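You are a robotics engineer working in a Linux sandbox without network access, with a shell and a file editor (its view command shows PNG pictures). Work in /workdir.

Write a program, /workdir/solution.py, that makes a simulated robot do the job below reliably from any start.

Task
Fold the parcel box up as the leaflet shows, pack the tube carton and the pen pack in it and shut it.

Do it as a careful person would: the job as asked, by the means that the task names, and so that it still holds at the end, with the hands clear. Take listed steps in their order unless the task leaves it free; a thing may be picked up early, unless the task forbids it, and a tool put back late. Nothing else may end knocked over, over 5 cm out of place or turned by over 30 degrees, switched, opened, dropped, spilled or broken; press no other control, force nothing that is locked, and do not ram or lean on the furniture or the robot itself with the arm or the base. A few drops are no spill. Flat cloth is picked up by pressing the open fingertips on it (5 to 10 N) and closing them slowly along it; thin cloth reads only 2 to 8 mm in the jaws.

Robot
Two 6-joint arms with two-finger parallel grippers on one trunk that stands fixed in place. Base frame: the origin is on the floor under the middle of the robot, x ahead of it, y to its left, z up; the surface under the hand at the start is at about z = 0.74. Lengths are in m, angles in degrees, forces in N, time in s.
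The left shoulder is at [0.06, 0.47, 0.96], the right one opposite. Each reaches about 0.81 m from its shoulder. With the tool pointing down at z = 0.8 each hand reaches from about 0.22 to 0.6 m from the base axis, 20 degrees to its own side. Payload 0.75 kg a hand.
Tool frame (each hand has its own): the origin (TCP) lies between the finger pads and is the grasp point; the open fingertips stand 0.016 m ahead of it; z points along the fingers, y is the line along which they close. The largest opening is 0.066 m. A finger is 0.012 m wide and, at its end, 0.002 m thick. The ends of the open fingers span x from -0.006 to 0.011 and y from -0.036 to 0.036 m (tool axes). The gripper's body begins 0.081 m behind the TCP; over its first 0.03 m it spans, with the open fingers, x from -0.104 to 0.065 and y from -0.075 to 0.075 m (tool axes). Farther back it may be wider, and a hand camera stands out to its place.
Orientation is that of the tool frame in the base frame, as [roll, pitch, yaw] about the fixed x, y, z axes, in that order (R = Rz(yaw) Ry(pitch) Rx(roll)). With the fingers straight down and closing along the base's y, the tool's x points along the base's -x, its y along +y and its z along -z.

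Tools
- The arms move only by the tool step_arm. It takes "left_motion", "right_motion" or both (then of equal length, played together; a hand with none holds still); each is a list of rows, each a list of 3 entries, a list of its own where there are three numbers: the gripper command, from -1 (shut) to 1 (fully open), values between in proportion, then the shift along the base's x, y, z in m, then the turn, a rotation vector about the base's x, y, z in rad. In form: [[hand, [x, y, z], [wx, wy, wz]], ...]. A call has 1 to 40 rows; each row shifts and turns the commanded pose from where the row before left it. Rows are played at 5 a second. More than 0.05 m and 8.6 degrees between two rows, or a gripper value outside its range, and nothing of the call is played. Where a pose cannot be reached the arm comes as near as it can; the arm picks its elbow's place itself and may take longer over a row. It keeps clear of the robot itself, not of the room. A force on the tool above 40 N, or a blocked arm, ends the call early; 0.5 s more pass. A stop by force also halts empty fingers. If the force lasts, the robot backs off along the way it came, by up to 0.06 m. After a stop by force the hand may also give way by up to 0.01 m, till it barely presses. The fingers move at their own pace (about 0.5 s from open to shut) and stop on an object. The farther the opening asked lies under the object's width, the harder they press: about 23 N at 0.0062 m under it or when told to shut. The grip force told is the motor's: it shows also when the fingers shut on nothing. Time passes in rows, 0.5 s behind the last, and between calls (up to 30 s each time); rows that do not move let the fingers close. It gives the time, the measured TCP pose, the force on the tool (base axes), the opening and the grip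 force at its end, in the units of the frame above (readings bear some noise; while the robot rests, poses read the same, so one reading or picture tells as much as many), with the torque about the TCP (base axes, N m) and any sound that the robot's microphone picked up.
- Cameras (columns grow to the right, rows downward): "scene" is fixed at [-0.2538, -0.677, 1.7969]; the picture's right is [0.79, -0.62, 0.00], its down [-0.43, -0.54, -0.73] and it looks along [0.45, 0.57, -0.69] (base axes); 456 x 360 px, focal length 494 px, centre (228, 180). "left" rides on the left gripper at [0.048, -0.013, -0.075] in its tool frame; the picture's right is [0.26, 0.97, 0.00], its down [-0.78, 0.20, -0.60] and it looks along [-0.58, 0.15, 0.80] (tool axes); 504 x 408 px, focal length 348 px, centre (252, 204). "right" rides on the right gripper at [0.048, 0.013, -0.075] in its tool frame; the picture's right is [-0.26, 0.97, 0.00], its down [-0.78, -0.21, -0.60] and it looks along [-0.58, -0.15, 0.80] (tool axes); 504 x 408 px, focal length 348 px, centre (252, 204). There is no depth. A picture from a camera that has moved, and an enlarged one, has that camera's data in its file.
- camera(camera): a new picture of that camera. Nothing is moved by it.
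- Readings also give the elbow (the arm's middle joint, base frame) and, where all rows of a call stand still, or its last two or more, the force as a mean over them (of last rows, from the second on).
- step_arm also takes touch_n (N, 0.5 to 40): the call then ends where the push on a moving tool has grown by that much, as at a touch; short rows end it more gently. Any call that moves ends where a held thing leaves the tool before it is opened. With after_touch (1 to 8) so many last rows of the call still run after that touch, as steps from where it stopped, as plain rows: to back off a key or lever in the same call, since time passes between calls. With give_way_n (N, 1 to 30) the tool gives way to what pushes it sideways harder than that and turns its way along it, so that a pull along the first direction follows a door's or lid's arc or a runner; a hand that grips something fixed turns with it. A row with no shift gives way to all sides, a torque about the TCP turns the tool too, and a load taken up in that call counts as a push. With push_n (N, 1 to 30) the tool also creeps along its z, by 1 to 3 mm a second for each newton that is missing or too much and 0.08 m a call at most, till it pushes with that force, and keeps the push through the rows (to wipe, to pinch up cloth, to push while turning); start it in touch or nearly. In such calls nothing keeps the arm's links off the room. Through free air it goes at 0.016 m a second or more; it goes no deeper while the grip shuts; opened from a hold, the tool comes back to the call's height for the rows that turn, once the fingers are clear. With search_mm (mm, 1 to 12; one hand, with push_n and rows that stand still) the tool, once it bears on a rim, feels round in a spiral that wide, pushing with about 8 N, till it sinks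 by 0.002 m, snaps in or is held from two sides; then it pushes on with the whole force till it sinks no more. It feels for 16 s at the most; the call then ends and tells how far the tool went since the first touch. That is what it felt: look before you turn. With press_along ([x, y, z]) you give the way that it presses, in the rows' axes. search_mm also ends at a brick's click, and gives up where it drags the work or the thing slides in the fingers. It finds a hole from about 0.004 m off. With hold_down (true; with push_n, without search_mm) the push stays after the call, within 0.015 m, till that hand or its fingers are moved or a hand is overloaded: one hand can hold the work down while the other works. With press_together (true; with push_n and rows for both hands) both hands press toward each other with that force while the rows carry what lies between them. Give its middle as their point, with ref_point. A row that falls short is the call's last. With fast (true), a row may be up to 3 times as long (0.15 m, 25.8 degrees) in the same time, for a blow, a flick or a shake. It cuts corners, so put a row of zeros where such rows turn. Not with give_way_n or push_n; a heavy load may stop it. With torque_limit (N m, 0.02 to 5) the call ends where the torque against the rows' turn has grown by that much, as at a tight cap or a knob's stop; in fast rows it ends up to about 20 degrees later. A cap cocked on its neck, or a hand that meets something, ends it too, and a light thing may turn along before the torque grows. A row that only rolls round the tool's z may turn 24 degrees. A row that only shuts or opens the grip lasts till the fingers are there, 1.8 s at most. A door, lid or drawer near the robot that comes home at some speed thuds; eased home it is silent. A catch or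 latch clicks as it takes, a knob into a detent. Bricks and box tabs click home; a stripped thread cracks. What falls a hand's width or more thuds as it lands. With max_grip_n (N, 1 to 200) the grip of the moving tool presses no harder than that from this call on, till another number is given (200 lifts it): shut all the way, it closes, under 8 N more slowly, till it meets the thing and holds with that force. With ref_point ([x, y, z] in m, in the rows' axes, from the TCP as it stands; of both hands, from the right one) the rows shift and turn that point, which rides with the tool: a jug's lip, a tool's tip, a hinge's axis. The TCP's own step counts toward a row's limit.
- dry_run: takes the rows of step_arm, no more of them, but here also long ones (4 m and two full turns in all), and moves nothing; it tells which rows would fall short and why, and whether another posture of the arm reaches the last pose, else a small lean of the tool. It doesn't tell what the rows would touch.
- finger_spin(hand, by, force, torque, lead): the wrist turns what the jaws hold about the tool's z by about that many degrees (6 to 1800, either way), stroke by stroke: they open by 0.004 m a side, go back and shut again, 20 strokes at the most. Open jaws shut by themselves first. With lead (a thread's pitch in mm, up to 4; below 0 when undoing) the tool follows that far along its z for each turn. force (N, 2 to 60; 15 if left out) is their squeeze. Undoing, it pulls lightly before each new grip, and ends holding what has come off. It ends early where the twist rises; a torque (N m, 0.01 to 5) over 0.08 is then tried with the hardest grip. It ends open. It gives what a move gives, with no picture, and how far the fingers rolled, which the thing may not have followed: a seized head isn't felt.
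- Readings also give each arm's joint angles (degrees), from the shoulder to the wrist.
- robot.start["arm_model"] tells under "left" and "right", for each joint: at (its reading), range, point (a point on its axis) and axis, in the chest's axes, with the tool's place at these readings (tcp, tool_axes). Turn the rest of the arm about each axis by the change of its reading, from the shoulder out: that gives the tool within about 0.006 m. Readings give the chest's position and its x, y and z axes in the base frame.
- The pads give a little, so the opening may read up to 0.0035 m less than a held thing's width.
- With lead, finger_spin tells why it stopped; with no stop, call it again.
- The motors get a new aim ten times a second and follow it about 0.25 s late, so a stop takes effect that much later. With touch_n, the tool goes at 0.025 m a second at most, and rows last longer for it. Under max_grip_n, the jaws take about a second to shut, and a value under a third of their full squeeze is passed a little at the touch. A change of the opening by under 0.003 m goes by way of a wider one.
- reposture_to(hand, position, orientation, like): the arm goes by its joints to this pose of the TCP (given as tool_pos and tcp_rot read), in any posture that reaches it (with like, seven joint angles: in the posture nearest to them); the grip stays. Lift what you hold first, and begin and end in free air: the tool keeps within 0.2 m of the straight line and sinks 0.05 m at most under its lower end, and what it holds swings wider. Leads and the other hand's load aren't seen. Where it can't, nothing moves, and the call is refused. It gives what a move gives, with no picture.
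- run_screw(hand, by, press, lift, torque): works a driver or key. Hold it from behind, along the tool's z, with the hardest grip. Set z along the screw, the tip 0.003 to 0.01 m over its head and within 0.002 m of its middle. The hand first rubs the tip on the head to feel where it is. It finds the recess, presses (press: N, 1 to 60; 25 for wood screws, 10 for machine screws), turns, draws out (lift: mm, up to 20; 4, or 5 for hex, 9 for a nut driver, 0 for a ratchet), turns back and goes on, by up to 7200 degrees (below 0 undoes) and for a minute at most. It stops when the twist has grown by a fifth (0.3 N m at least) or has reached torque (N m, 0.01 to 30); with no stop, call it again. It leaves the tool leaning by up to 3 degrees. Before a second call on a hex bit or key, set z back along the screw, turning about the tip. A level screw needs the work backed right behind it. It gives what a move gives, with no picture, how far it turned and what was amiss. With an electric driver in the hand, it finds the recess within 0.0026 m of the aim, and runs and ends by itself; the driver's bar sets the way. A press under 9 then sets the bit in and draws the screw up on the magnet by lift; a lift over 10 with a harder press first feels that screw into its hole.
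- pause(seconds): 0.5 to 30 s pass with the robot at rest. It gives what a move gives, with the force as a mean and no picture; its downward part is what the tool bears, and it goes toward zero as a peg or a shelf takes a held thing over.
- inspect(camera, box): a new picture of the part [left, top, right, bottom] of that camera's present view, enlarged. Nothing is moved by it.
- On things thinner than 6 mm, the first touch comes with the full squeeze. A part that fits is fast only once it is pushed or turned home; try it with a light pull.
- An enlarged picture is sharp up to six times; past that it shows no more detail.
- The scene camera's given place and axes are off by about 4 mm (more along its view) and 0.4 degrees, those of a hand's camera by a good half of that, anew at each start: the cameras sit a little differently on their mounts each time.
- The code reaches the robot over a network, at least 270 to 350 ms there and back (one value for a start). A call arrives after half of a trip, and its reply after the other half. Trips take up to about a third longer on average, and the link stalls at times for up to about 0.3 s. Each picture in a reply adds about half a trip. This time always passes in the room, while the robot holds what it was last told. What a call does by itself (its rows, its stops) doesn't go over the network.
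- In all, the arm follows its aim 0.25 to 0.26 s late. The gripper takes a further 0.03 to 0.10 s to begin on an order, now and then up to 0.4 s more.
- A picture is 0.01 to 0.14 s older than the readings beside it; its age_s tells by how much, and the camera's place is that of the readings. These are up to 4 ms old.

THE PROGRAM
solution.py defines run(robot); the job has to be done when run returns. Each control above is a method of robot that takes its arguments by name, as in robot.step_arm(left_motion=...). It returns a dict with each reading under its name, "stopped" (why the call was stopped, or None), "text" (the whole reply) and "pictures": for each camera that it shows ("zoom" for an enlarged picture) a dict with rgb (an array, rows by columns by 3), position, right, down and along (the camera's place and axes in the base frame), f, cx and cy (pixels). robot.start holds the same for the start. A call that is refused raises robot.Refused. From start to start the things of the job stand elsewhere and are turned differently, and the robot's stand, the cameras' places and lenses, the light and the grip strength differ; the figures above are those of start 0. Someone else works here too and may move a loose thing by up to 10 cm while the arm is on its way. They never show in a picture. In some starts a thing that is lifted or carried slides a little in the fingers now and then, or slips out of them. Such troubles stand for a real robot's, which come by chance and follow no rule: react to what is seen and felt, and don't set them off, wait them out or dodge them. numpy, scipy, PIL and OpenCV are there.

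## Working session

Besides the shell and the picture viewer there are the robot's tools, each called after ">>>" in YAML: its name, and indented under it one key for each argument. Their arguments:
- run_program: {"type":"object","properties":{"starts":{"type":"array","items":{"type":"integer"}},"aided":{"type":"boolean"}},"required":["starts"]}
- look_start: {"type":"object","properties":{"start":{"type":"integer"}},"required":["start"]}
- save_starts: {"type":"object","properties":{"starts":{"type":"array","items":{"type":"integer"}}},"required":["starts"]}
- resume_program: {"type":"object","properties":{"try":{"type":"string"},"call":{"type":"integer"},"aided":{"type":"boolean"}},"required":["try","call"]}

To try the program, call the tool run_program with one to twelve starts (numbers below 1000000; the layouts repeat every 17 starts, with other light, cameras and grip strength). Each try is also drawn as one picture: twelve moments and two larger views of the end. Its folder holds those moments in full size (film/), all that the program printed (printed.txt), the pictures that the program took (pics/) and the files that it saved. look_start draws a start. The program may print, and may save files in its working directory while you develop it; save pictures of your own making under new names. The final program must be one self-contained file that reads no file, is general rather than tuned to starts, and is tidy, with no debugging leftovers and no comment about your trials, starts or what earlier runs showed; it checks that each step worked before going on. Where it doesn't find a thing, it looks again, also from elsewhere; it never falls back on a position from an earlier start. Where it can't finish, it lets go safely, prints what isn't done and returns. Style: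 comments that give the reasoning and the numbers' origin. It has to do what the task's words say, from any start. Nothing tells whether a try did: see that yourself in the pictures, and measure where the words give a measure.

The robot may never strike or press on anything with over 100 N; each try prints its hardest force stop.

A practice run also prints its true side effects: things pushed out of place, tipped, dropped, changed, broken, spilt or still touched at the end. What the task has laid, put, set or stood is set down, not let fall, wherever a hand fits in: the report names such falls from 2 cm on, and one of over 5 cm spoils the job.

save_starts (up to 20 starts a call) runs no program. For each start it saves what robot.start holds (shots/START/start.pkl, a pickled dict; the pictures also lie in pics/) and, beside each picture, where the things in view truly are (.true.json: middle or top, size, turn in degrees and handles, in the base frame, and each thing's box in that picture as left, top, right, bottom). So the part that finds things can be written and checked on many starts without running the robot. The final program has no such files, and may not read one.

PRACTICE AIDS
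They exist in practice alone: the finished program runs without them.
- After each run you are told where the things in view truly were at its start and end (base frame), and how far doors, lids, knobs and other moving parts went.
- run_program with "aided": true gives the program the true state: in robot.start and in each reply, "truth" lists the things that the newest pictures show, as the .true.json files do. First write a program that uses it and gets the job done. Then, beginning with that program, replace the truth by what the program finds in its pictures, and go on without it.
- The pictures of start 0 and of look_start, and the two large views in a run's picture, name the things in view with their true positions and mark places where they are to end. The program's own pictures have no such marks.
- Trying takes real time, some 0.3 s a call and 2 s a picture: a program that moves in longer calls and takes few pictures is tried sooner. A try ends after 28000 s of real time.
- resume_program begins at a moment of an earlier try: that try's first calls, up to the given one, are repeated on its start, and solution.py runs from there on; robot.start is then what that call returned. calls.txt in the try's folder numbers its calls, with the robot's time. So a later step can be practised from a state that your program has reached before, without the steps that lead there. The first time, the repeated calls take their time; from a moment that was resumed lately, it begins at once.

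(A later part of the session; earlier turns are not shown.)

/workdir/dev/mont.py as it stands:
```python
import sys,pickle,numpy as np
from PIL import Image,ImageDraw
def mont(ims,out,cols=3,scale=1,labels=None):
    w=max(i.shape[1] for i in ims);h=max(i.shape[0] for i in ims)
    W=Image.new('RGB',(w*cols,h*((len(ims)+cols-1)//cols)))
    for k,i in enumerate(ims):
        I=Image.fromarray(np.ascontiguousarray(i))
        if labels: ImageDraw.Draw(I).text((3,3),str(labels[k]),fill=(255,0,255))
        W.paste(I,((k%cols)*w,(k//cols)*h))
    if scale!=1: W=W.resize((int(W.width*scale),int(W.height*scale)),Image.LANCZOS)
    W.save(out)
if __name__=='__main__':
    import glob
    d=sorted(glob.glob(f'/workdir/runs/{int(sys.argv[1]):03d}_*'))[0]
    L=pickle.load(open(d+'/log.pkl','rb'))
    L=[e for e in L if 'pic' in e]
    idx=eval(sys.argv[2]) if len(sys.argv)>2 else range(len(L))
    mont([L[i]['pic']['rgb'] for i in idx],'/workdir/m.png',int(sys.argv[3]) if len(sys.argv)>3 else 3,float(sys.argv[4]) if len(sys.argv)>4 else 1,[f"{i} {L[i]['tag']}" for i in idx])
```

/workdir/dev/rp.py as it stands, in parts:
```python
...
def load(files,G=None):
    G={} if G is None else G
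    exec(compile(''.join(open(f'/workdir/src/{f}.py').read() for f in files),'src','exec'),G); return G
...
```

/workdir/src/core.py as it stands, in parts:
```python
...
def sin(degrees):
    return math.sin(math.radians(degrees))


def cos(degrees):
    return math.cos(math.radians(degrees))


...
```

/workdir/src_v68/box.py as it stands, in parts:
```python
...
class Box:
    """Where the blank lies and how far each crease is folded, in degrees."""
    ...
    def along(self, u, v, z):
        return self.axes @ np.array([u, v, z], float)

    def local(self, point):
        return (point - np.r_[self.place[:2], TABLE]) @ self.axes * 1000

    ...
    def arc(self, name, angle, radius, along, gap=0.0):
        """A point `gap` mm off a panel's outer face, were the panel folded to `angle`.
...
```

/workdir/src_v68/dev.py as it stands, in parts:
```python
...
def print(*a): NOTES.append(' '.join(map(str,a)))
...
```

```bash
cd /workdir; for f in runs/068_start*/notes.txt; do echo $f; grep -E "88/112|pinched|TROUBLE|STOPPED.*force" $f | sed -E 's/(FS|FFE|NS|NFE|FBE|NBE)=(8[0-9]|9[0-9]|nan) //g' | cut -c1-170; done; cat dev/off.py
```

```text
runs/068_start18/notes.txt
249 88/112 FW=87 WT=94 IW=20 @0.361,0.027,89 l [ 0.9 68.1 34.7] F[-3.7  5.3 15.5] w39.3
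255 pinched FW=90 WT=72 IW=108 @0.360,0.029,88 l [-1.4 79.1  9.1] F[ 2.4 -2.3 -1.4] w8.4
runs/068_start19/notes.txt
275 88/112 FW=89 WT=95 IW=16 @0.361,0.035,-269 l [ 0.7 66.4 35. ] F[-3.5  3.6 13.4] w39.5
281 pinched FW=90 WT=72 IW=109 @0.359,0.038,89 l [-0.3 77.5 11.6] F[ 1.1 -0.7 -0.5] w8.4
runs/068_start21/notes.txt
252 88/112 FW=87 WT=94 IW=21 @0.357,0.037,-270 l [ 4.7 66.8 33.1] F[-2.3  3.8 12.7] w39.5
258 pinched FW=90 WT=70 IW=108 @0.356,0.040,89 l [ 3.9 77.5 12.1] F[ 0.8 -1.4  0.6] w9.3
runs/068_start23/notes.txt
284 88/112 FW=85 WT=93 IW=16 @0.354,0.030,90 l [10.7 64.3 37.6] F[-4.4  6.1 18.5] w39.9
290 pinched FW=90 WT=73 IW=107 @0.352,0.034,89 l [ 9.6 75.7 12.1] F[ 0.4 -0.7  0.3] w8.4
runs/068_start24/notes.txt
270 88/112 FW=88 WT=95 IW=20 @0.353,0.042,-269 l [11.3 61.8 32.1] F[-1.2  3.4 11.9] w40.0
277 pinched FW=90 WT=72 IW=108 @0.353,0.043,90 l [ 9.6 73.9  5.8] F[ 2.1 -1.8 -3.1] w8.4
runs/068_start26/notes.txt
84 TROUBLE the left hand cannot reach [0.4 0.1 0.8] @0.453,0.062,88 l [-112.9   81.8   41.7] F[-1.1 -0.6  1.1] w2.0 r [-60.3 -22.2   2.1] F[-2.3 -3.6 23.1] w0.0
102 TROUBLE the left hand cannot reach [0.4 0.1 0.8] @0.452,0.062,88 l [-111.    79.6   41.5] F[-2.2  0.9  4.2] w1.9 r [-57.7 -24.2   1.9] F[-4.6 -5.3 24.7] w0.0
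120 TROUBLE the left hand cannot reach [0.4 0.1 0.8] @0.453,0.062,88 l [-112.    80.3   42. ] F[-0.9 -0.2  0.2] w1.6 r [-59.1 -23.5   2.2] F[-3.7 -7.  24.6] w0.1
runs/068_start29/notes.txt
270 88/112 FW=87 WT=95 IW=15 @0.355,0.038,-269 l [ 3.8 63.8 33.8] F[-4.5  5.4 15.9] w39.4
277 pinched FW=90 WT=73 IW=107 @0.356,0.037,90 l [ 2.9 74.9  8. ] F[ 1.1 -2.5 -2.9] w8.4
runs/068_start3/notes.txt
STOPPED 60 stopped in row 22 (left hand): the force on the tool passed its limit at 40 N (the reading
60 TROUBLE stopped in row 22 (left hand): the force on the tool passed its limit at 40 N (the readings are from after the stop); the commanded pose is now the measured on
248 88/112 FW=88 WT=95 IW=17 @0.355,0.030,89 l [ 0.4 67.  32.7] F[-2.8  3.3 11.7] w39.7
255 pinched FW=90 WT=73 IW=107 @0.355,0.028,88 l [-1.1 79.4 11.1] F[ 1.  -1.6 -1.7] w8.3
runs/068_start30/notes.txt
253 88/112 FW=85 WT=93 IW=18 @0.349,0.038,-269 l [ 7.2 66.2 36.4] F[-3.7  5.1 16.7] w39.3
260 pinched FW=90 WT=72 IW=108 @0.347,0.038,90 l [ 7.2 76.5  9.9] F[ 1.1 -1.  -2.4] w8.1
runs/068_start31/notes.txt
264 88/112 FW=80 WT=92 IW=15 FFE=107 NFE=105 @0.357,0.028,-270 l [ 1.9 71.7 42.4] F[-9.2 12.9 24.6] w38.2
STOPPED 268 stopped in row 2 (left hand): the force on the tool passed its limit at 45 N (the readings
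268 TROUBLE stopped in row 2 (left hand): the force on the tool passed its limit at 45 N (the readings are from after the stop); the commanded pose is now the measured on
304 88/112 FW=85 WT=90 IW=30 @0.363,0.021,-270 l [-2.1 68.2 32.7] F[-2.2  3.2  9.8] w39.4
310 pinched FW=89 WT=79 IW=88 @0.361,0.031,89 l [-1.4 74.4  7.7] F[ 1.8 -3.2 -0.6] w18.2
runs/068_start32/notes.txt
281 88/112 FW=86 WT=94 IW=18 @0.351,-0.031,-92 r [ 7.5 66.1 35.9] F[-3.6  6.4 17.8] w39.7
287 pinched FW=90 WT=78 IW=103 @0.348,-0.033,-90 r [ 5.1 78.9 10.2] F[ 0.9 -2.3 -2.4] w8.5
runs/068_start33/notes.txt
236 88/112 FW=88 WT=95 IW=16 @0.359,-0.025,-92 r [ 3.4 66.5 33.9] F[-2.3  5.1 13. ] w39.6
242 pinched FW=88 WT=86 IW=78 @0.357,-0.031,-91 r [ 0.8 72.2  9.5] F[ 1.9 -3.  -1.4] w19.8
"""offline reach / clearance check: python3 dev/off.py x y headingdeg 'code using J' files..."""
import sys,numpy as np
from scipy.spatial import cKDTree
def load(files):
    G={}; exec(''.join(open(f'/workdir/src/{f}.py').read() for f in files),G); return G
def boxpts(x0,x1,y0,y1,b0,b1,d=7):
    g=lambda a,b:np.linspace(a,b,max(2,int((b-a)/d)+1))
    P=np.stack(np.meshgrid(g(x0,x1),g(y0,y1),g(b0,b1),indexing='ij'),-1).reshape(-1,3)
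    return P[(P==[x0,y0,b0]).any(1)|(P==[x1,y1,b1]).any(1)]
FIN=np.array([(x*min(5+b*.305,27),y,b) for b in np.arange(0,93,4.) for x in(-1,-.5,0,.5,1) for y in(max(0,(b-8)*.11),min(2+b*.445,26))])
def body(name):
    c=-13 if name=='left' else 13
    return np.vstack([boxpts(-37,20,-77,77,92,120),boxpts(43,66,c-20,c+20,87,110),boxpts(-110,-60,-22,22,115,160),boxpts(-60,43,-22,22,120,150),boxpts(-30,30,-30,30,150,230)])
BODY={n:body(n) for n in('left','right')}
def cloud(arm):
    w=max(arm.opening,0)*500; F=np.vstack([FIN+[0,w,0],(FIN+[0,w,0])*[1,-1,1]]); P=np.vstack([F,BODY[arm.name]])
    return arm.aim_p+((P*[1,1,-1]+[0,0,16])/1e3)@arm.aim_R.T,P[:,2]
def make(G,x,y,h,angles=None,verbose=True,cls='Folder'):
    import cv2
    from scipy.spatial.transform import Rotation
    start={}
    for n in('left','right'):
        p=G['PARK'][n];R=G['DOWN'];q=G['inverse'](n,p,R); q=q*[-1,1,1,-1,1,-1] if n=='left' else q
        start.update({n+'_tool_pos':p,n+'_tcp_rot':Rotation.from_matrix(R).as_euler('xyz',degrees=True),n+'_joint angles':np.degrees(np.insert(q,2,0)),n+'_ft_force':[0,0,0],n+'_grip_width':.066})
    class Rb: pass
    rb=Rb();rb.start=start; rig=G['Rig'](rb); box=G['Box'](x,y,np.radians(h)); box.angle.update(angles or {})
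    J=G[cls](rig,box); S=dict(gap=999,low=999,t=0,pan={},reach=0,qm=999); J.S=S
    def panels():
        out={}
        for n,(_,_,_,o) in G['PANELS'].items():
            R,t=box.frame(n); out[n]=(R,t,np.array(o,np.float32))
        return out
    def move(plans,step=0.03,**kw):
        tr={}
        for arm,ways in plans.items():
            tr[arm]=[]; old=arm.row
            def row(p,R,o,f,arm=arm,old=old): r=old(p,R,o,f); tr[arm].append((p,R,o)); return r
            arm.row=row
            try: arm.rows([ways] if isinstance(ways,G['Way']) else ways,step)
            finally: del arm.row
        n=max(map(len,tr.values())); S['t']+=n*.2+.85*((n+39)//40)
        if verbose:
          PN=panels()
          for i in range(n):
            for arm in tr:
                arm.aim_p,arm.aim_R,arm.opening=tr[arm][min(i,len(tr[arm])-1)]
                q=G['inverse'](arm.name,arm.aim_p,arm.aim_R); S['qm']=min(S['qm'],np.degrees(np.minimum(q-G['JOINT_RANGE'][:,0],G['JOINT_RANGE'][:,1]-q).min()))
                S['q4']=min(S.get('q4',999),np.degrees(q[4]))
                S['reach']=max(S['reach'],np.linalg.norm(arm.aim_p-arm.aim_R[:,2]*G['WRIST_TO_TCP']-G['SHOULDER'][arm.name]))
            C=[cloud(a) for a in rig.arms.values()]
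            S['gap']=min(S['gap'],cKDTree(C[0][0]).query(C[1][0])[0].min()*1e3)
            for (P,b),nm in zip(C,'LR'):
                lowp=P[P[:,2]<.767]
                if len(lowp): S['ylo']=min(S.get('ylo',9),lowp[:,1].min()); S['yhi']=max(S.get('yhi',-9),lowp[:,1].max())
                S['low']=min(S['low'],(P[b>60,2].min()-.74)*1e3)
                L=box.local(P); S['plat']=min(S.get('plat',999),np.hypot(np.maximum(P[:,0]-.18,0),np.maximum(P[:,2]-.83,0)).min()*1e3)
                for k,(R,t,o) in PN.items():
                    if abs(R[2,2]-1)<1e-6 and abs(t[2])<1e-6: continue
                    X=(L-t)@R; lo,hi=o.min(0),o.max(0)
                    d=np.linalg.norm(np.c_[np.maximum(0,np.maximum(lo-X[:,:2],X[:,:2]-hi)),np.maximum(0,abs(X[:,2]-1.3)-1.3)],axis=1)
                    j=d.argmin()
                    if d[j]<6 and d[j]<=S['pan'].get(nm+' '+k,(99,))[0]: S['pan'][nm+' '+k]=(round(d[j]),int(b[j]))
        for arm in tr: arm.p,arm.R,arm.width=arm.aim_p,arm.aim_R,max(arm.opening,0.002) if arm.opening>0 or arm.width<.0351 or arm.width not in(.04,.055) else arm.width
    rig.move=move; rig.settle=rig.insist=lambda *a,**k:None; rig.pause=lambda t:S.update(t=S['t']+t)
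    def tell(tag,*a):
        if verbose and not tag.startswith('lift'):
            print(f"{tag:16s} t={S['t']:.0f} gap={S['gap']:.0f} low={S['low']:.0f} reach={S['reach']:.3f} qm={S['qm']:.0f} q4={S.pop('q4',999):.0f} plat={S.pop('plat',999):.0f} y={S.pop('ylo',0):.3f}..{S.pop('yhi',0):.3f}",S['pan']); S.update(gap=999,low=999,pan={},reach=0,qm=999)
    J.tell=tell; J.look=lambda *a,**k:None; J.snap=lambda *a,**k:None
    return J
```

```bash
cd /workdir; sed -n 266,281p src/fold.py; cd dev; python3 k1.py 69 49,42,38,44,51 hooked pinched FW,WT,IW,FFE,NFE,FS,NS 1 | cut -c1-150; python3 k1.py 68 31 hooked TROUBLE FW,WT,IW,FFE,NFE,FS,NS 1 | cut -c1-150
```

```text
        def hooked(front, roll, radius=28):
            """Where the inner fingertip meets the inner wall, and the way that it pushes. Roll is top plus inner."""
            box.angle["front"], box.angle["top"] = front, min(roll - 5, 95)
            inner = roll - box.angle["top"]
            return box.arc("inner", inner, radius, 0), box.normal("inner", inner)

        def claw(front, roll, lean, radius, squeeze=0.0):
            """The inner finger on the inner wall, the outer one behind the front wall."""
            (point, down), across = hooked(front, roll, radius), box.along(0, cos(lean), -sin(lean))
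            normal = box.normal("front", front)
            width = ((box.arc("front", front, 0, 0) - point) @ normal) / (across @ normal)
            push = np.interp(roll, [52, 100], [0, 6]) * down + np.interp(roll, [52, 100, 180], [4, 1, 8]) * normal
            # Jaws that opened again on the way up would let the inner finger slide off the wall's end.
            return Way(point + width * across, box.hand(0, lean), 0.04 if lean > 30 else width - squeeze, push, finger=out)

#### 49
288 FW40 WT104 IW7 FFE88 NFE85 FS83 NS85 @352,-26 [  1.1 100.   29.6] L54 F[-2.   5.4  6.6] w47.0 g1 
289 FW40 WT104 IW6 FFE84 NFE82 FS84 NS85 @352,-26 [-0.3 91.9 36.6] L55 F[ 0.9  3.  -0.7] w40.0 g0 
290 FW44 WT99 IW6 FFE82 NFE82 FS83 NS85 @352,-26 [-0.1 89.2 39.1] L55 F[-1.   3.4 -3.5] w40.7 g2 
291 FW58 WT88 IW6 FFE83 NFE84 FS82 NS84 @352,-26 [ 0.2 83.1 42.9] L55 F[-1.9  5.7 -0.8] w41.0 g3 
292 FW72 WT80 IW4 FFE89 NFE86 FS82 NS83 @352,-26 [ 0.7 75.  44.6] L50 F[-2.   6.4  0.2] w40.6 g2 
293 FW82 WT81 IW5 FFE100 NFE97 FS83 NS84 @352,-26 [ 0.4 68.9 44. ] L37 F[-0.2  1.3  2.8] w40.2 g1 
294 FW84 WT94 IW12 FFE100 NFE97 FS92 NS91 @352,-26 [ 0.2 69.  36.1] L22 F[-3.2  3.4 11.8] w40.3 g1 
295 FW84 WT94 IW13 FFE100 NFE96 FS92 NS91 @352,-26 [ 0.9 68.1 36.9] L17 F[-4.6  6.4 14.5] w39.8 g0 
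296 FW84 WT92 IW16 FFE100 NFE89 FS92 NS90 @352,-26 [ 2.2 65.8 38.5] L8 F[-6.   9.2 21.3] w39.1 g0 
297 FW85 WT87 IW28 FFE98 NFE89 FS92 NS89 @352,-26 [ 2.1 66.3 35.4] L8 F[-1.8  4.6 16.6] w39.7 g0 
298 FW87 WT89 IW41 FFE90 NFE89 FS90 NS89 @352,-27 [ 1.8 64.8 28. ] L4 F[-0.6  1.3  3.9] w35.7 g0 
299 FW88 WT90 IW56 FFE89 NFE89 FS89 NS89 @350,-33 [ 1.8 64.2 13.1] L1 F[-1.3  2.2  2.2] w34.3 g3 
300 FW88 WT91 IW48 FFE89 NFE89 FS90 NS90 @350,-35 [ 0.6 62.6 10.5] L1 F[-0.5 -0.1  0.9] w37.8 g1 
301 FW89 WT94 IW66 FFE90 NFE90 FS90 NS90 @349,-31 [ 0.8 68.4  6.3] L1 F[ 0.9 -0.3  1. ] w24.4 g3 
302 FW88 WT85 IW79 FFE90 NFE90 FS89 NS90 @349,-31 [ 0.8 69.8  4.9] L1 F[ 0.8 -1.3  7.8] w20.4 g21 
303 FW90 WT70 IW108 FFE90 NFE90 FS89 NS89 @351,-32 [ 0.5 74.7  8.5] L1 F[ 0.8 -1.5 -2.8] w10.3 g16 
#### 42
260 FW47 WT100 IW7 FFE87 NFE83 FS84 NS86 @355,24 [  1.2 100.1  29.9] L55 F[-0.4  4.6  4.6] w47.9 g0 
261 FW48 WT99 IW6 FFE85 NFE84 FS84 NS86 @355,24 [ 0.  89.5 37.6] L56 F[ 0.7  2.6 -0.9] w39.9 g0 
262 FW52 WT96 IW6 FFE83 NFE84 FS84 NS86 @355,24 [-0.  87.8 38.9] L55 F[ 0.8  3.6 -4.7] w40.7 g3 
263 FW69 WT79 IW4 FFE86 NFE87 FS82 NS85 @355,24 [ 0.1 80.7 43.4] L56 F[-2.1  4.6 -2. ] w40.3 g2 
264 FW84 WT70 IW3 FFE95 NFE89 FS82 NS85 @355,24 [-0.1 72.9 44.5] L51 F[-0.8  5.8 -1.3] w40.3 g2 
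265 FW90 WT74 IW4 FFE103 NFE97 FS85 NS86 @356,24 [-0.5 68.4 42.8] L37 F[0.5 1.  1. ] w39.9 g0 
266 FW91 WT97 IW9 FFE96 NFE92 FS91 NS90 @356,24 [-0.3 70.1 33.5] L22 F[-1.1  1.1  5.5] w39.8 g1 
267 FW91 WT98 IW11 FFE95 NFE91 FS92 NS90 @356,24 [-0.1 68.4 33. ] L16 F[-1.5  3.1  6.8] w40.0 g0 
268 FW91 WT99 IW20 FFE94 NFE91 FS92 NS90 @356,24 [ 0.2 67.  30.5] L7 F[-1.6  2.1  7.8] w40.0 g0 
269 FW91 WT99 IW21 FFE92 NFE90 FS92 NS90 @356,24 [ 0.  66.9 30.1] L7 F[-1.9  2.1  6.3] w40.0 g0 
270 FW91 WT99 IW31 FFE91 NFE90 FS92 NS90 @355,26 [ 2.  63.7 23.6] L3 F[-1.5  1.8  6.9] w36.1 g0 
271 FW90 WT98 IW48 FFE90 NFE90 FS92 NS90 @355,26 [ 1.  66.5 14.4] L1 F[1.  1.  5.3] w30.4 g4 
272 FW90 WT98 IW57 FFE90 NFE90 FS92 NS90 @354,23 [ 2.1 69.6 12.2] L1 F[ 0.  -0.6 14.5] w24.7 g7 
273 FW89 WT95 IW64 FFE90 NFE90 FS91 NS90 @354,23 [ 1.9 70.7 11.7] L2 F[ 1.1 -1.6 10.1] w22.3 g26 
274 FW89 WT76 IW94 FFE90 NFE90 FS90 NS90 @354,27 [ 0.8 73.7 12.2] L2 F[ 1.2 -2.2  2.6] w15.2 g28 
#### 38
263 FW40 WT104 IW7 FFE85 NFE82 FS84 NS86 @355,23 [  2.2 103.8  28.2] L55 F[0.  4.6 5. ] w47.9 g0 
264 FW40 WT103 IW6 FFE83 NFE83 FS84 NS86 @355,23 [-0.1 93.6 36.2] L56 F[-0.1  3.2 -0.2] w39.8 g0 
265 FW43 WT100 IW6 FFE83 NFE83 FS84 NS86 @355,23 [-0.3 91.4 38.2] L55 F[ 0.4  4.2 -3.4] w40.7 g2 
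266 FW56 WT90 IW6 FFE84 NFE84 FS84 NS85 @355,23 [ 0.4 85.6 41.8] L55 F[-2.8  6.3 -0.1] w40.9 g3 
267 FW73 WT82 IW5 FFE88 NFE87 FS83 NS84 @355,23 [ 1.  76.7 43.3] L50 F[-1.1  6.1  0.2] w40.9 g2 
268 FW81 WT82 IW5 FFE99 NFE97 FS84 NS85 @355,23 [ 0.9 71.7 43.1] L37 F[0.2 1.6 2.4] w40.0 g1 
269 FW84 WT94 IW12 FFE100 NFE98 FS92 NS91 @355,23 [ 1.  71.  36.1] L22 F[-1.5  3.3  9.6] w40.1 g1 
270 FW84 WT94 IW14 FFE100 NFE97 FS92 NS92 @355,23 [ 1.9 69.4 37. ] L16 F[-3.8  6.6 14.7] w39.8 g0 
271 FW84 WT92 IW18 FFE99 NFE97 FS92 NS92 @355,23 [ 3.4 66.7 38.1] L8 F[-5.5  8.3 20.6] w39.5 g0 
272 FW85 WT86 IW32 FFE97 NFE96 FS92 NS92 @355,23 [ 3.4 67.6 34.2] L8 F[-2.3  4.6 15.8] w39.7 g0 
273 FW88 WT97 IW39 FFE90 NFE90 FS91 NS91 @353,29 [ 3.7 64.3 19.8] L3 F[-1.3  2.1  4.2] w36.2 g2 
274 FW88 WT97 IW51 FFE90 NFE90 FS90 NS91 @353,29 [ 2.1 67.1 12. ] L1 F[-3.   2.3  3.6] w32.0 g1 
275 FW89 WT97 IW61 FFE90 NFE90 FS90 NS91 @352,25 [ 3.3 70.3  9.9] L1 F[ 0.4  0.1 12.8] w23.8 g13 
276 FW88 WT89 IW73 FFE90 NFE90 FS90 NS90 @352,25 [ 3.4 70.9  7.5] L2 F[ 1.7 -3.3  7.2] w21.9 g20 
277 FW90 WT72 IW108 FFE90 NFE90 FS89 NS90 @352,26 [ 3.2 77.7  8.5] L2 F[ 0.8 -1.  -0.8] w8.2 g28 
#### 44
249 FW39 WT104 IW7 FFE87 NFE83 FS82 NS85 @363,23 [  0.6 103.4  27.8] L54 F[-1.8  5.4  5.4] w48.2 g0 
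250 FW38 WT104 IW6 FFE85 NFE82 FS82 NS85 @363,23 [-0.8 94.  35.7] L56 F[ 0.5  2.7 -1.7] w40.0 g1 
251 FW44 WT98 IW6 FFE82 NFE82 FS82 NS85 @363,23 [-0.6 91.3 38.4] L55 F[-0.1  3.7 -3.2] w40.9 g3 
252 FW59 WT86 IW5 FFE83 NFE84 FS82 NS84 @363,23 [-0.3 85.3 43.2] L55 F[-1.3  5.4 -2.4] w40.9 g2 
253 FW75 WT77 IW4 FFE90 NFE87 FS81 NS83 @363,23 [ 0.5 76.2 44.2] L51 F[-1.8  5.7 -0.6] w40.3 g2 
254 FW82 WT79 IW5 FFE100 NFE96 FS83 NS84 @363,23 [ 0.5 71.2 43.4] L37 F[-0.3  2.2  2.9] w39.9 g1 
255 FW84 WT95 IW8 FFE100 NFE95 FS91 NS91 @363,23 [ 0.6 71.7 36.6] L22 F[-0.8  1.8  7.2] w39.9 g1 
256 FW84 WT94 IW12 FFE100 NFE95 FS92 NS91 @363,23 [ 1.8 69.  36.1] L17 F[-2.6  5.2 11.3] w39.5 g0 
257 FW85 WT93 IW15 FFE100 NFE89 FS92 NS90 @363,23 [ 2.8 66.3 37.7] L8 F[-4.4  6.4 19.1] w39.3 g0 
258 FW85 WT89 IW23 FFE98 NFE89 FS92 NS89 @363,22 [ 2.6 67.6 35.3] L8 F[-1.9  4.4 15.6] w39.4 g0 
259 FW86 WT85 IW34 FFE97 NFE89 FS92 NS89 @363,23 [ 2.8 66.2 33.9] L4 F[-6.1  7.7 20.4] w36.3 g0 
260 FW88 WT98 IW50 FFE90 NFE90 FS90 NS90 @362,27 [ 1.6 67.8 13.8] L1 F[-2.7  2.7  4.5] w30.6 g2 
261 FW89 WT94 IW65 FFE90 NFE90 FS90 NS90 @360,28 [ 1.4 70.8  5.5] L1 F[-0.2 -0.9  1.1] w24.2 g11 
262 FW88 WT82 IW83 FFE90 NFE90 FS89 NS90 @360,28 [ 1.2 72.8  3.9] L1 F[ 1.6 -0.7  6.4] w19.7 g11 
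263 FW90 WT76 IW104 FFE90 NFE90 FS89 NS89 @360,30 [ 2.4 77.2  4. ] L1 F[ 1.5 -2.8 -2.4] w8.2 g30 
#### 51
277 FW46 WT101 IW6 FFE89 NFE83 FS83 NS86 @371,25 [ 1.  99.6 30.4] L55 F[-0.9  6.   5. ] w47.8 g0 
278 FW46 WT101 IW6 FFE88 NFE83 FS83 NS86 @371,25 [-1.2 89.7 37.6] L56 F[-0.1  2.3 -0.7] w39.8 g0 
279 FW49 WT98 IW6 FFE87 NFE84 FS82 NS86 @371,25 [-1.1 87.6 39.3] L55 F[ 1.   4.4 -3. ] w40.5 g3 
280 FW63 WT87 IW5 FFE84 NFE86 FS82 NS85 @371,25 [-0.7 81.9 42.8] L55 F[-1.7  6.8  0.6] w40.5 g3 
281 FW80 WT75 IW4 FFE94 NFE88 FS82 NS85 @371,25 [-0.4 73.2 44.3] L51 F[-1.7  5.   0.4] w40.5 g2 
282 FW88 WT76 IW4 FFE104 NFE95 FS84 NS86 @371,25 [-0.3 68.  43.4] L37 F[1.1 1.5 1.5] w40.0 g1 
283 FW89 WT95 IW7 FFE101 NFE90 FS92 NS90 @371,25 [-0.5 69.4 35.6] L22 F[0.2 1.8 6.5] w40.3 g1 
284 FW89 WT95 IW9 FFE100 NFE90 FS92 NS90 @371,25 [-0.2 67.7 36. ] L17 F[-2.3  4.5 10.3] w39.7 g0 
285 FW89 WT93 IW15 FFE99 NFE90 FS92 NS90 @371,25 [ 1.3 64.9 35.9] L8 F[-2.7  5.3 16.3] w39.4 g0 
286 FW89 WT92 IW25 FFE96 NFE90 FS92 NS90 @371,25 [ 1.  66.2 31.9] L8 F[0.6 2.3 8.7] w39.6 g0 
287 FW90 WT98 IW34 FFE92 NFE90 FS91 NS90 @371,27 [-1.3 64.5 22. ] L4 F[0.3 1.3 4.3] w36.4 g1 
288 FW90 WT98 IW51 FFE90 NFE90 FS91 NS90 @369,28 [-1.5 66.5 13. ] L1 F[-0.8  1.6  3.3] w30.1 g3 
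289 FW89 WT98 IW60 FFE90 NFE90 FS91 NS90 @369,25 [-1.4 69.3  9. ] L2 F[ 0.3 -1.  10.6] w24.5 g5 
290 FW88 WT86 IW78 FFE90 NFE90 FS90 NS90 @368,24 [-0.3 71.7  8.8] L2 F[ 1.6 -2.7  4.8] w20.3 g13 
291 FW90 WT71 IW109 FFE90 NFE90 FS89 NS90 @368,26 [-0.7 77.6  9.5] L2 F[ 1.1 -1.3 -2.5] w8.6 g15 
#### 31
256 FW36 WT103 IW7 FFE83 NFE82 FS82 NS84 @357,28 [  1.8 103.8  29.4] L54 F[-0.3  4.8  2.9] w47.0 g0 
257 FW36 WT102 IW8 FFE83 NFE82 FS82 NS84 @357,28 [-0.  93.8 37.9] L56 F[ 0.1  2.8 -1.8] w40.5 g0 
258 FW40 WT98 IW7 FFE83 NFE82 FS82 NS84 @357,28 [ 0.1 91.9 40.3] L55 F[-0.9  5.  -3.5] w40.9 g2 
259 FW50 WT93 IW6 FFE83 NFE82 FS82 NS84 @357,28 [ 1.1 86.1 42.7] L55 F[-1.8  6.1 -1.6] w41.5 g2 
260 FW62 WT89 IW6 FFE86 NFE85 FS82 NS83 @357,28 [ 1.7 79.  43.9] L51 F[-1.8  6.2 -0.8] w41.5 g3 
261 FW73 WT88 IW6 FFE99 NFE97 FS83 NS84 @357,28 [ 1.7 71.8 44.5] L37 F[-0.1  1.6  2. ] w40.7 g2 
262 FW76 WT95 IW10 FFE103 NFE101 FS90 NS90 @357,28 [ 1.7 70.5 40. ] L22 F[-2.3  5.3 12.3] w40.4 g1 
263 FW79 WT93 IW14 FFE106 NFE104 FS92 NS92 @357,28 [ 1.9 68.8 40. ] L17 F[-4.7  6.7 14.4] w40.0 g0 
264 FW80 WT92 IW15 FFE107 NFE105 FS92 NS92 @357,28 [ 2.7 67.8 42.4] L8 F[-9.2 12.9 24.6] w38.2 g0 
265 FW82 WT92 IW14 FFE107 NFE105 FS92 NS92 @358,26 [ 3.8 67.9 42.1] L8 F[-4.5  8.  22.2] w39.4 g0 
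266 FW82 WT92 IW14 FFE107 NFE105 FS92 NS92 @360,23 [ 2.8 66.9 43.2] L5 F[-7.4  9.3 26.5] w37.6 g4 
267 FW82 WT90 IW18 FFE107 NFE105 FS92 NS92 @361,22 [ 2.9 66.5 43.1] L4 F[-10.1  12.3  34.1] w37.7 g12 
268 FW82 WT91 IW16 FFE105 NFE100 FS92 NS91 @365,19 [ 2.7 67.6 43.9] L4 F[-0.6  2.   4.5] w37.8 g2 
```

```bash
cd /workdir/dev; cat > c1.py <<'E'
from rp import *
G=load(['core','box']); Box=G['Box']; cos=G['cos']; sin=G['sin']
np.set_printoptions(precision=1,suppress=True,linewidth=220)
box=Box(.36,.02,np.pi/2)
def hooked(front, roll, radius=28):
    box.angle["front"], box.angle["top"] = front, min(roll - 5, 95)
    inner = roll - box.angle["top"]
    return box.arc("inner", inner, radius, 0), box.normal("inner", inner)
def claw(front, roll, lean, radius, squeeze=0.0):
    (point, down), across = hooked(front, roll, radius), box.along(0, cos(lean), -sin(lean))
    normal = box.normal("front", front)
    width = ((box.arc("front", front, 0, 0) - point) @ normal) / (across @ normal)
    push = np.interp(roll, [52, 100], [0, 6]) * down + np.interp(roll, [52, 100, 180], [4, 1, 8]) * normal
    w=0.04 if lean > 30 else width - squeeze
    o=point + width * across
    print((front,roll,lean),'mid',box.local(o-w/2*across),'outer',box.local(o),'inner',box.local(o-w*across),'hookpt',box.local(point),f'width {width*1e3:.1f} w {w*1e3:.1f}','push',push@box.axes)
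for f,r in((20,58),(32,78),(45,100)): print(box.local(hooked(f,r)[0]))
for w in ((47, 100, 56, 28), (58, 86, 56, 28), (69, 75, 56, 27), (80, 69, 51, 27),(80, 85, 37, 28), (81, 100, 22, 30), (87, 98, 17, 30), (88, 112, 8, 31),(89, 125, 4, 33, 0.001), (90, 140, 2, 36, 0.002), (90, 152, 2, 37, 0.003), (90, 160, 2, 37, 0.004),(90, 180, 2, 34, 0.004)): claw(*w)
E
python3 c1.py; for r in "69 37,38,39,41,42,43,44,45,48,49,50,51" "68 18,19,21,23,24,29,30,31,32,33"; do python3 k1.py $r hooked 88/112 FW,WT,IW,FFE 1 | awk '/####/{k=$2;n=0;next}{n++; if(n==1||n==5||n==6||n==9) printf "%s%s", (n==1?k": ":" | "), $2" "$3" "$5" "gensub(/.*\[ *[-0-9.]+ +([-0-9.]+) +([-0-9.]+) *\] L.*F\[ *[-0-9.]+ +([-0-9.]+) +([-0-9.]+) *\].*/,"v\\1 z\\2 Fv\\3 Fz\\4",1); if(n==9)print ""}'; done
```

```text
[ -0.  132.9  50.3]
[ -0.  109.6  58.5]
[-0.  86.  54.8]
(47, 100, 56) mid [-0.  93.5 41. ] outer [ -0.  104.7  24.5] inner [-0.  82.3 57.6] hookpt [-0.  84.1 54.9] width 36.7 w 40.0 push [-0.  -4.  -4.4]
(58, 86, 56) mid [-0.  89.1 45.8] outer [ -0.  100.2  29.2] inner [-0.  77.9 62.3] hookpt [-0.  78.4 61.6] width 39.1 w 40.0 push [-0.  -4.1 -2.4]
(69, 75, 56) mid [-0.  83.  47.7] outer [-0.  94.2 31.2] inner [-0.  71.8 64.3] hookpt [-0.  71.4 64.9] width 40.7 w 40.0 push [-0.  -4.1 -1.4]
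(80, 69, 51) mid [-0.  75.4 47.4] outer [-0.  88.  31.9] inner [-0.  62.8 62.9] hookpt [-0.  61.3 64.9] width 42.5 w 40.0 push [ 0.  -4.  -1.3]
(80, 85, 37) mid [-0.  72.2 44.6] outer [-0.  88.1 32.6] inner [-0.  56.2 56.7] hookpt [-0.  56.2 56.7] width 40.0 w 40.0 push [-0.  -3.  -3.6]
(81, 100, 22) mid [-0.  69.6 40. ] outer [-0.  87.6 32.8] inner [-0.  51.7 47.3] hookpt [-0.  51.7 47.3] width 38.7 w 38.7 push [ 0.  -0.9 -5.8]
(87, 98, 17) mid [-0.  65.6 39.5] outer [-0.  84.3 33.8] inner [-0.  47.  45.2] hookpt [-0.  47.  45.2] width 39.0 w 39.0 push [-0.  -0.6 -5.7]
(88, 112, 8) mid [-0.  65.1 34.2] outer [-0.  83.7 31.6] inner [-0.  46.6 36.8] hookpt [-0.  46.6 36.8] width 37.4 w 37.4 push [-0.   0.  -5.6]
(89, 125, 4) mid [-0.  65.7 27.5] outer [-0.  83.  26.3] inner [-0.  48.3 28.7] hookpt [-0.  47.3 28.8] width 35.8 w 34.8 push [-0.   0.2 -4.9]
(90, 140, 2) mid [-0.  67.5 18.7] outer [-0.  82.6 18.2] inner [-0.  52.5 19.2] hookpt [-0.  50.5 19.3] width 32.1 w 30.1 push [ 0.   0.1 -3.9]
(90, 152, 2) mid [-0.  70.9 13.4] outer [-0.  82.6 13. ] inner [-0.  59.1 13.9] hookpt [-0.  56.1 14. ] width 26.5 w 23.5 push [ 0.  -0.3 -2.8]
(90, 160, 2) mid [-0.  73.7 11.2] outer [-0.  82.6 10.9] inner [-0.  64.7 11.6] hookpt [-0.  60.7 11.7] width 21.9 w 17.9 push [ 0.  -0.6 -2.1]
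(90, 180, 2) mid [-0.  80.  11.8] outer [-0.  82.6 11.7] inner [-0.  77.3 11.9] hookpt [-0.  73.3 12. ] width 9.3 w 5.3 push [ 0. -2.  0.]
37: FW41 WT102 FFE84 v102. z28.7 Fv5.5 Fz4.1 | FW77 WT74 FFE89 v75.9 z44.4 Fv4. Fz-0.9 | FW83 WT79 FFE98 v71. z42.6 Fv1.9 Fz1.7 | FW87 WT94 FFE96 v67. z33.7 Fv5.1 Fz14.9
38: FW40 WT104 FFE85 v103.8 z28.2 Fv4.6 Fz5. | FW73 WT82 FFE88 v76.7 z43.3 Fv6.1 Fz0.2 | FW81 WT82 FFE99 v71.7 z43.1 Fv1.6 Fz2.4 | FW84 WT92 FFE99 v66.7 z38.1 Fv8.3 Fz20.6
39: FW43 WT101 FFE82 v103.4 z29.9 Fv4.1 Fz3.1 | FW77 WT75 FFE89 v77.4 z44.7 Fv3.1 Fz-1.6 | FW85 WT76 FFE100 v71.9 z44.3 Fv1.9 Fz1.8 | FW87 WT94 FFE97 v67.9 z36.4 Fv4.6 Fz16.2
41: FW40 WT103 FFE85 v101.1 z29.2 Fv5.1 Fz4.7 | FW78 WT73 FFE92 v74.1 z44.9 Fv5.2 Fz-1.1 | FW85 WT75 FFE101 v69.5 z44.2 Fv2.2 Fz1. | FW86 WT94 FFE98 v65.1 z36.3 Fv5.6 Fz17.8
42: FW47 WT100 FFE87 v100.1 z29.9 Fv4.6 Fz4.6 | FW84 WT70 FFE95 v72.9 z44.5 Fv5.8 Fz-1.3 | FW90 WT74 FFE103 v68.4 z42.8 Fv1. Fz1. | FW91 WT99 FFE94 v67. z30.5 Fv2.1 Fz7.8
43: FW39 WT102 FFE82 v104.2 z28.4 Fv4. Fz2.4 | FW76 WT75 FFE89 v77.2 z43.6 Fv5.5 Fz-0.5 | FW83 WT77 FFE100 v71.9 z43.2 Fv1.1 Fz1.5 | FW85 WT94 FFE99 v69.3 z36.5 Fv8.7 Fz18.5
44: FW39 WT104 FFE87 v103.4 z27.8 Fv5.4 Fz5.4 | FW75 WT77 FFE90 v76.2 z44.2 Fv5.7 Fz-0.6 | FW82 WT79 FFE100 v71.2 z43.4 Fv2.2 Fz2.9 | FW85 WT93 FFE100 v66.3 z37.7 Fv6.4 Fz19.1
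45: FW41 WT102 FFE83 v103.2 z28.8 Fv5.1 Fz5.2 | FW78 WT74 FFE91 v74.8 z43.6 Fv4.6 Fz-0.7 | FW86 WT76 FFE101 v69.9 z42.8 Fv2. Fz1.6 | FW86 WT94 FFE97 v65.8 z34.5 Fv6.1 Fz17.7
48: FW38 WT105 FFE84 v103.1 z29.5 Fv5.3 Fz4.2 | FW70 WT82 FFE86 v77.4 z45.5 Fv5.6 Fz0.5 | FW81 WT84 FFE98 v70.3 z43.4 Fv2.4 Fz2.5 | FW85 WT92 FFE98 v66.9 z38.2 Fv7.7 Fz19.3
49: FW40 WT104 FFE88 v100. z29.6 Fv5.4 Fz6.6 | FW72 WT80 FFE89 v75. z44.6 Fv6.4 Fz0.2 | FW82 WT81 FFE100 v68.9 z44. Fv1.3 Fz2.8 | FW84 WT92 FFE100 v65.8 z38.5 Fv9.2 Fz21.3
50: FW40 WT101 FFE81 v103.3 z29.1 Fv4.8 Fz3.9 | FW77 WT75 FFE90 v74.9 z43.9 Fv5.2 Fz-0.2 | FW84 WT78 FFE100 v70. z43. Fv1.6 Fz0.6 | FW86 WT93 FFE97 v65.3 z35.5 Fv5.5 Fz15.7
51: FW46 WT101 FFE89 v99.6 z30.4 Fv6. Fz5. | FW80 WT75 FFE94 v73.2 z44.3 Fv5. Fz0.4 | FW88 WT76 FFE104 v68. z43.4 Fv1.5 Fz1.5 | FW89 WT93 FFE99 v64.9 z35.9 Fv5.3 Fz16.3
18: FW46 WT100 FFE86 v102.5 z29.9 Fv5.2 Fz5.4 | FW77 WT75 FFE89 v76.7 z45.5 Fv5. Fz0.5 | FW87 WT77 FFE101 v69.9 z43.4 Fv0.7 Fz1.3 | FW87 WT94 FFE96 v68.1 z34.7 Fv5.3 Fz15.5
19: FW46 WT100 FFE86 v102. z30.9 Fv4.9 Fz4.4 | FW81 WT72 FFE94 v75.9 z44.1 Fv5.5 Fz-0.4 | FW89 WT72 FFE105 v70.8 z43.8 Fv2.7 Fz2.1 | FW89 WT95 FFE97 v68.1 z35. Fv3.6 Fz13.4
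21: FW41 WT104 FFE86 v101.2 z29.3 Fv3.9 Fz4.9 | FW78 WT74 FFE89 v74.6 z44.9 Fv5.5 Fz-0.4 | FW85 WT78 FFE98 v69.4 z43.1 Fv1.3 Fz1.4 | FW87 WT94 FFE95 v65.9 z33.1 Fv3.8 Fz12.7
23: FW43 WT100 FFE85 v102.1 z30.4 Fv5.3 Fz4.5 | FW75 WT75 FFE90 v78.1 z45.2 Fv5.5 Fz-2.2 | FW84 WT75 FFE101 v71.7 z45.2 Fv1.4 Fz1.3 | FW85 WT93 FFE99 v67.2 z37.6 Fv6.1 Fz18.5
24: FW45 WT102 FFE87 v100.9 z28.7 Fv5.4 Fz4.9 | FW79 WT75 FFE90 v74.3 z43.9 Fv5. Fz-0.8 | FW85 WT78 FFE98 v69.6 z42.5 Fv1. Fz1. | FW88 WT95 FFE95 v65.7 z32.1 Fv3.4 Fz11.9
29: FW42 WT101 FFE85 v100.4 z28.9 Fv5.4 Fz5.9 | FW79 WT70 FFE92 v74.6 z44.5 Fv5.7 Fz-0.8 | FW87 WT73 FFE102 v69.2 z42.7 Fv2.2 Fz1.9 | FW87 WT95 FFE97 v66.6 z33.8 Fv5.4 Fz15.9
30: FW37 WT104 FFE83 v103.3 z28.5 Fv4.5 Fz2.9 | FW74 WT78 FFE88 v76.6 z44.2 Fv4.7 Fz-0.2 | FW84 WT78 FFE100 v69.8 z43.1 Fv1.3 Fz2. | FW85 WT93 FFE98 v66.6 z36.4 Fv5.1 Fz16.7
31: FW36 WT103 FFE83 v103.8 z29.4 Fv4.8 Fz2.9 | FW62 WT89 FFE86 v79. z43.9 Fv6.2 Fz-0.8 | FW73 WT88 FFE99 v71.8 z44.5 Fv1.6 Fz2. | FW80 WT92 FFE107 v67.8 z42.4 Fv12.9 Fz24.6
32: FW46 WT102 FFE89 v98.9 z30.1 Fv5.3 Fz6.7 | FW76 WT78 FFE90 v73.9 z44.2 Fv5.4 Fz-0.6 | FW86 WT79 FFE102 v68.3 z42.9 Fv2. Fz1.1 | FW86 WT94 FFE97 v64.7 z35.9 Fv6.4 Fz17.8
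33: FW42 WT102 FFE84 v103.6 z29.2 Fv4.6 Fz5.2 | FW80 WT73 FFE92 v75.8 z43.8 Fv5. Fz-1.9 | FW86 WT74 FFE101 v71.5 z43.6 Fv1.2 Fz1.4 | FW88 WT95 FFE96 v67.7 z33.9 Fv5.1 Fz13.
```

```bash
cd /workdir/dev; sed -i 's/^for w in .*/for w in ((47, 100, 56, 28), (59, 85, 56, 28), (72, 73, 56, 27), (84, 66, 51, 27),(84, 81, 37, 28), (85, 96, 22, 30), (89, 96, 17, 30), (90, 110, 8, 31),(90, 125, 4, 33, 0.001)): claw(*w)/' c1.py; python3 c1.py | tail -9
```

```text
(47, 100, 56) mid [-0.  93.5 41. ] outer [ -0.  104.7  24.5] inner [-0.  82.3 57.6] hookpt [-0.  84.1 54.9] width 36.7 w 40.0 push [-0.  -4.  -4.4]
(59, 85, 56) mid [-0.  88.5 46. ] outer [-0.  99.7 29.4] inner [-0.  77.3 62.6] hookpt [-0.  77.7 62. ] width 39.4 w 40.0 push [-0.  -4.1 -2.3]
(72, 73, 56) mid [-0.  81.  47.2] outer [-0.  92.2 30.6] inner [-0.  69.8 63.7] hookpt [-0.  68.8 65.2] width 41.8 w 40.0 push [ 0.  -4.1 -1.3]
(84, 66, 51) mid [-0.  73.1 46. ] outer [-0.  85.7 30.4] inner [-0.  60.5 61.5] hookpt [-0.  57.8 64.8] width 44.3 w 40.0 push [ 0.  -4.  -1.2]
(84, 81, 37) mid [-0.  69.9 44.4] outer [-0.  85.9 32.4] inner [-0.  53.9 56.5] hookpt [-0.  53.  57.1] width 41.1 w 40.0 push [-0.  -3.1 -3.3]
(85, 96, 22) mid [-0.  67.  40.2] outer [-0.  85.4 32.8] inner [-0.  48.5 47.7] hookpt [-0.  48.5 47.7] width 39.7 w 39.7 push [-0.  -1.1 -5.4]
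(89, 96, 17) mid [-0.  64.3 39.5] outer [-0.  83.2 33.7] inner [-0.  45.4 45.3] hookpt [-0.  45.4 45.3] width 39.5 w 39.5 push [-0.  -0.8 -5.5]
(90, 110, 8) mid [-0.  63.8 34. ] outer [-0.  82.6 31.4] inner [-0.  45.1 36.6] hookpt [-0.  45.1 36.6] width 37.9 w 37.9 push [-0.   0.2 -5.6]
(90, 125, 4) mid [-0.  65.2 26.9] outer [-0.  82.6 25.7] inner [-0.  47.8 28.1] hookpt [-0.  46.8 28.2] width 35.8 w 34.8 push [-0.   0.3 -4.9]
```

```bash
cd /workdir/dev; sed -i 's/^for w in .*/for w in ((72, 72, 56, 27),(84, 63, 51, 27),(84, 66, 51, 25),(84, 65, 51, 24),(84, 81, 37, 28)): claw(*w)/' c1.py; python3 c1.py | tail -5; grep -n "locate\|fit_box" *.py | head
```

```text
(72, 72, 56) mid [-0.  81.2 47.8] outer [-0.  92.4 31.3] inner [-0.  70.  64.4] hookpt [-0.  69.2 65.7] width 41.6 w 40.0 push [-0.  -4.1 -1.2]
(84, 63, 51) mid [-0.  73.3 48.4] outer [-0.  85.9 32.8] inner [-0.  60.7 63.9] hookpt [-0.  58.8 66.3] width 43.1 w 40.0 push [-0.  -4.  -0.8]
(84, 66, 51) mid [-0.  73.2 47. ] outer [-0.  85.8 31.4] inner [-0.  60.6 62.5] hookpt [-0.  59.5 63.8] width 41.7 w 40.0 push [ 0.  -4.  -1.2]
(84, 65, 51) mid [-0.  73.3 48.2] outer [-0.  85.9 32.7] inner [-0.  60.7 63.7] hookpt [-0.  60.7 63.8] width 40.0 w 40.0 push [-0.  -4.  -1.1]
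(84, 81, 37) mid [-0.  69.9 44.4] outer [-0.  85.9 32.4] inner [-0.  53.9 56.5] hookpt [-0.  53.  57.1] width 41.1 w 40.0 push [-0.  -3.1 -3.3]
l2.py:17:            t0=time.time(); f=E.locate(views(rig,e,idx),g,ch)
l4.py:16:            f=E.locate(views(rig,e,idx),g,ch)
```

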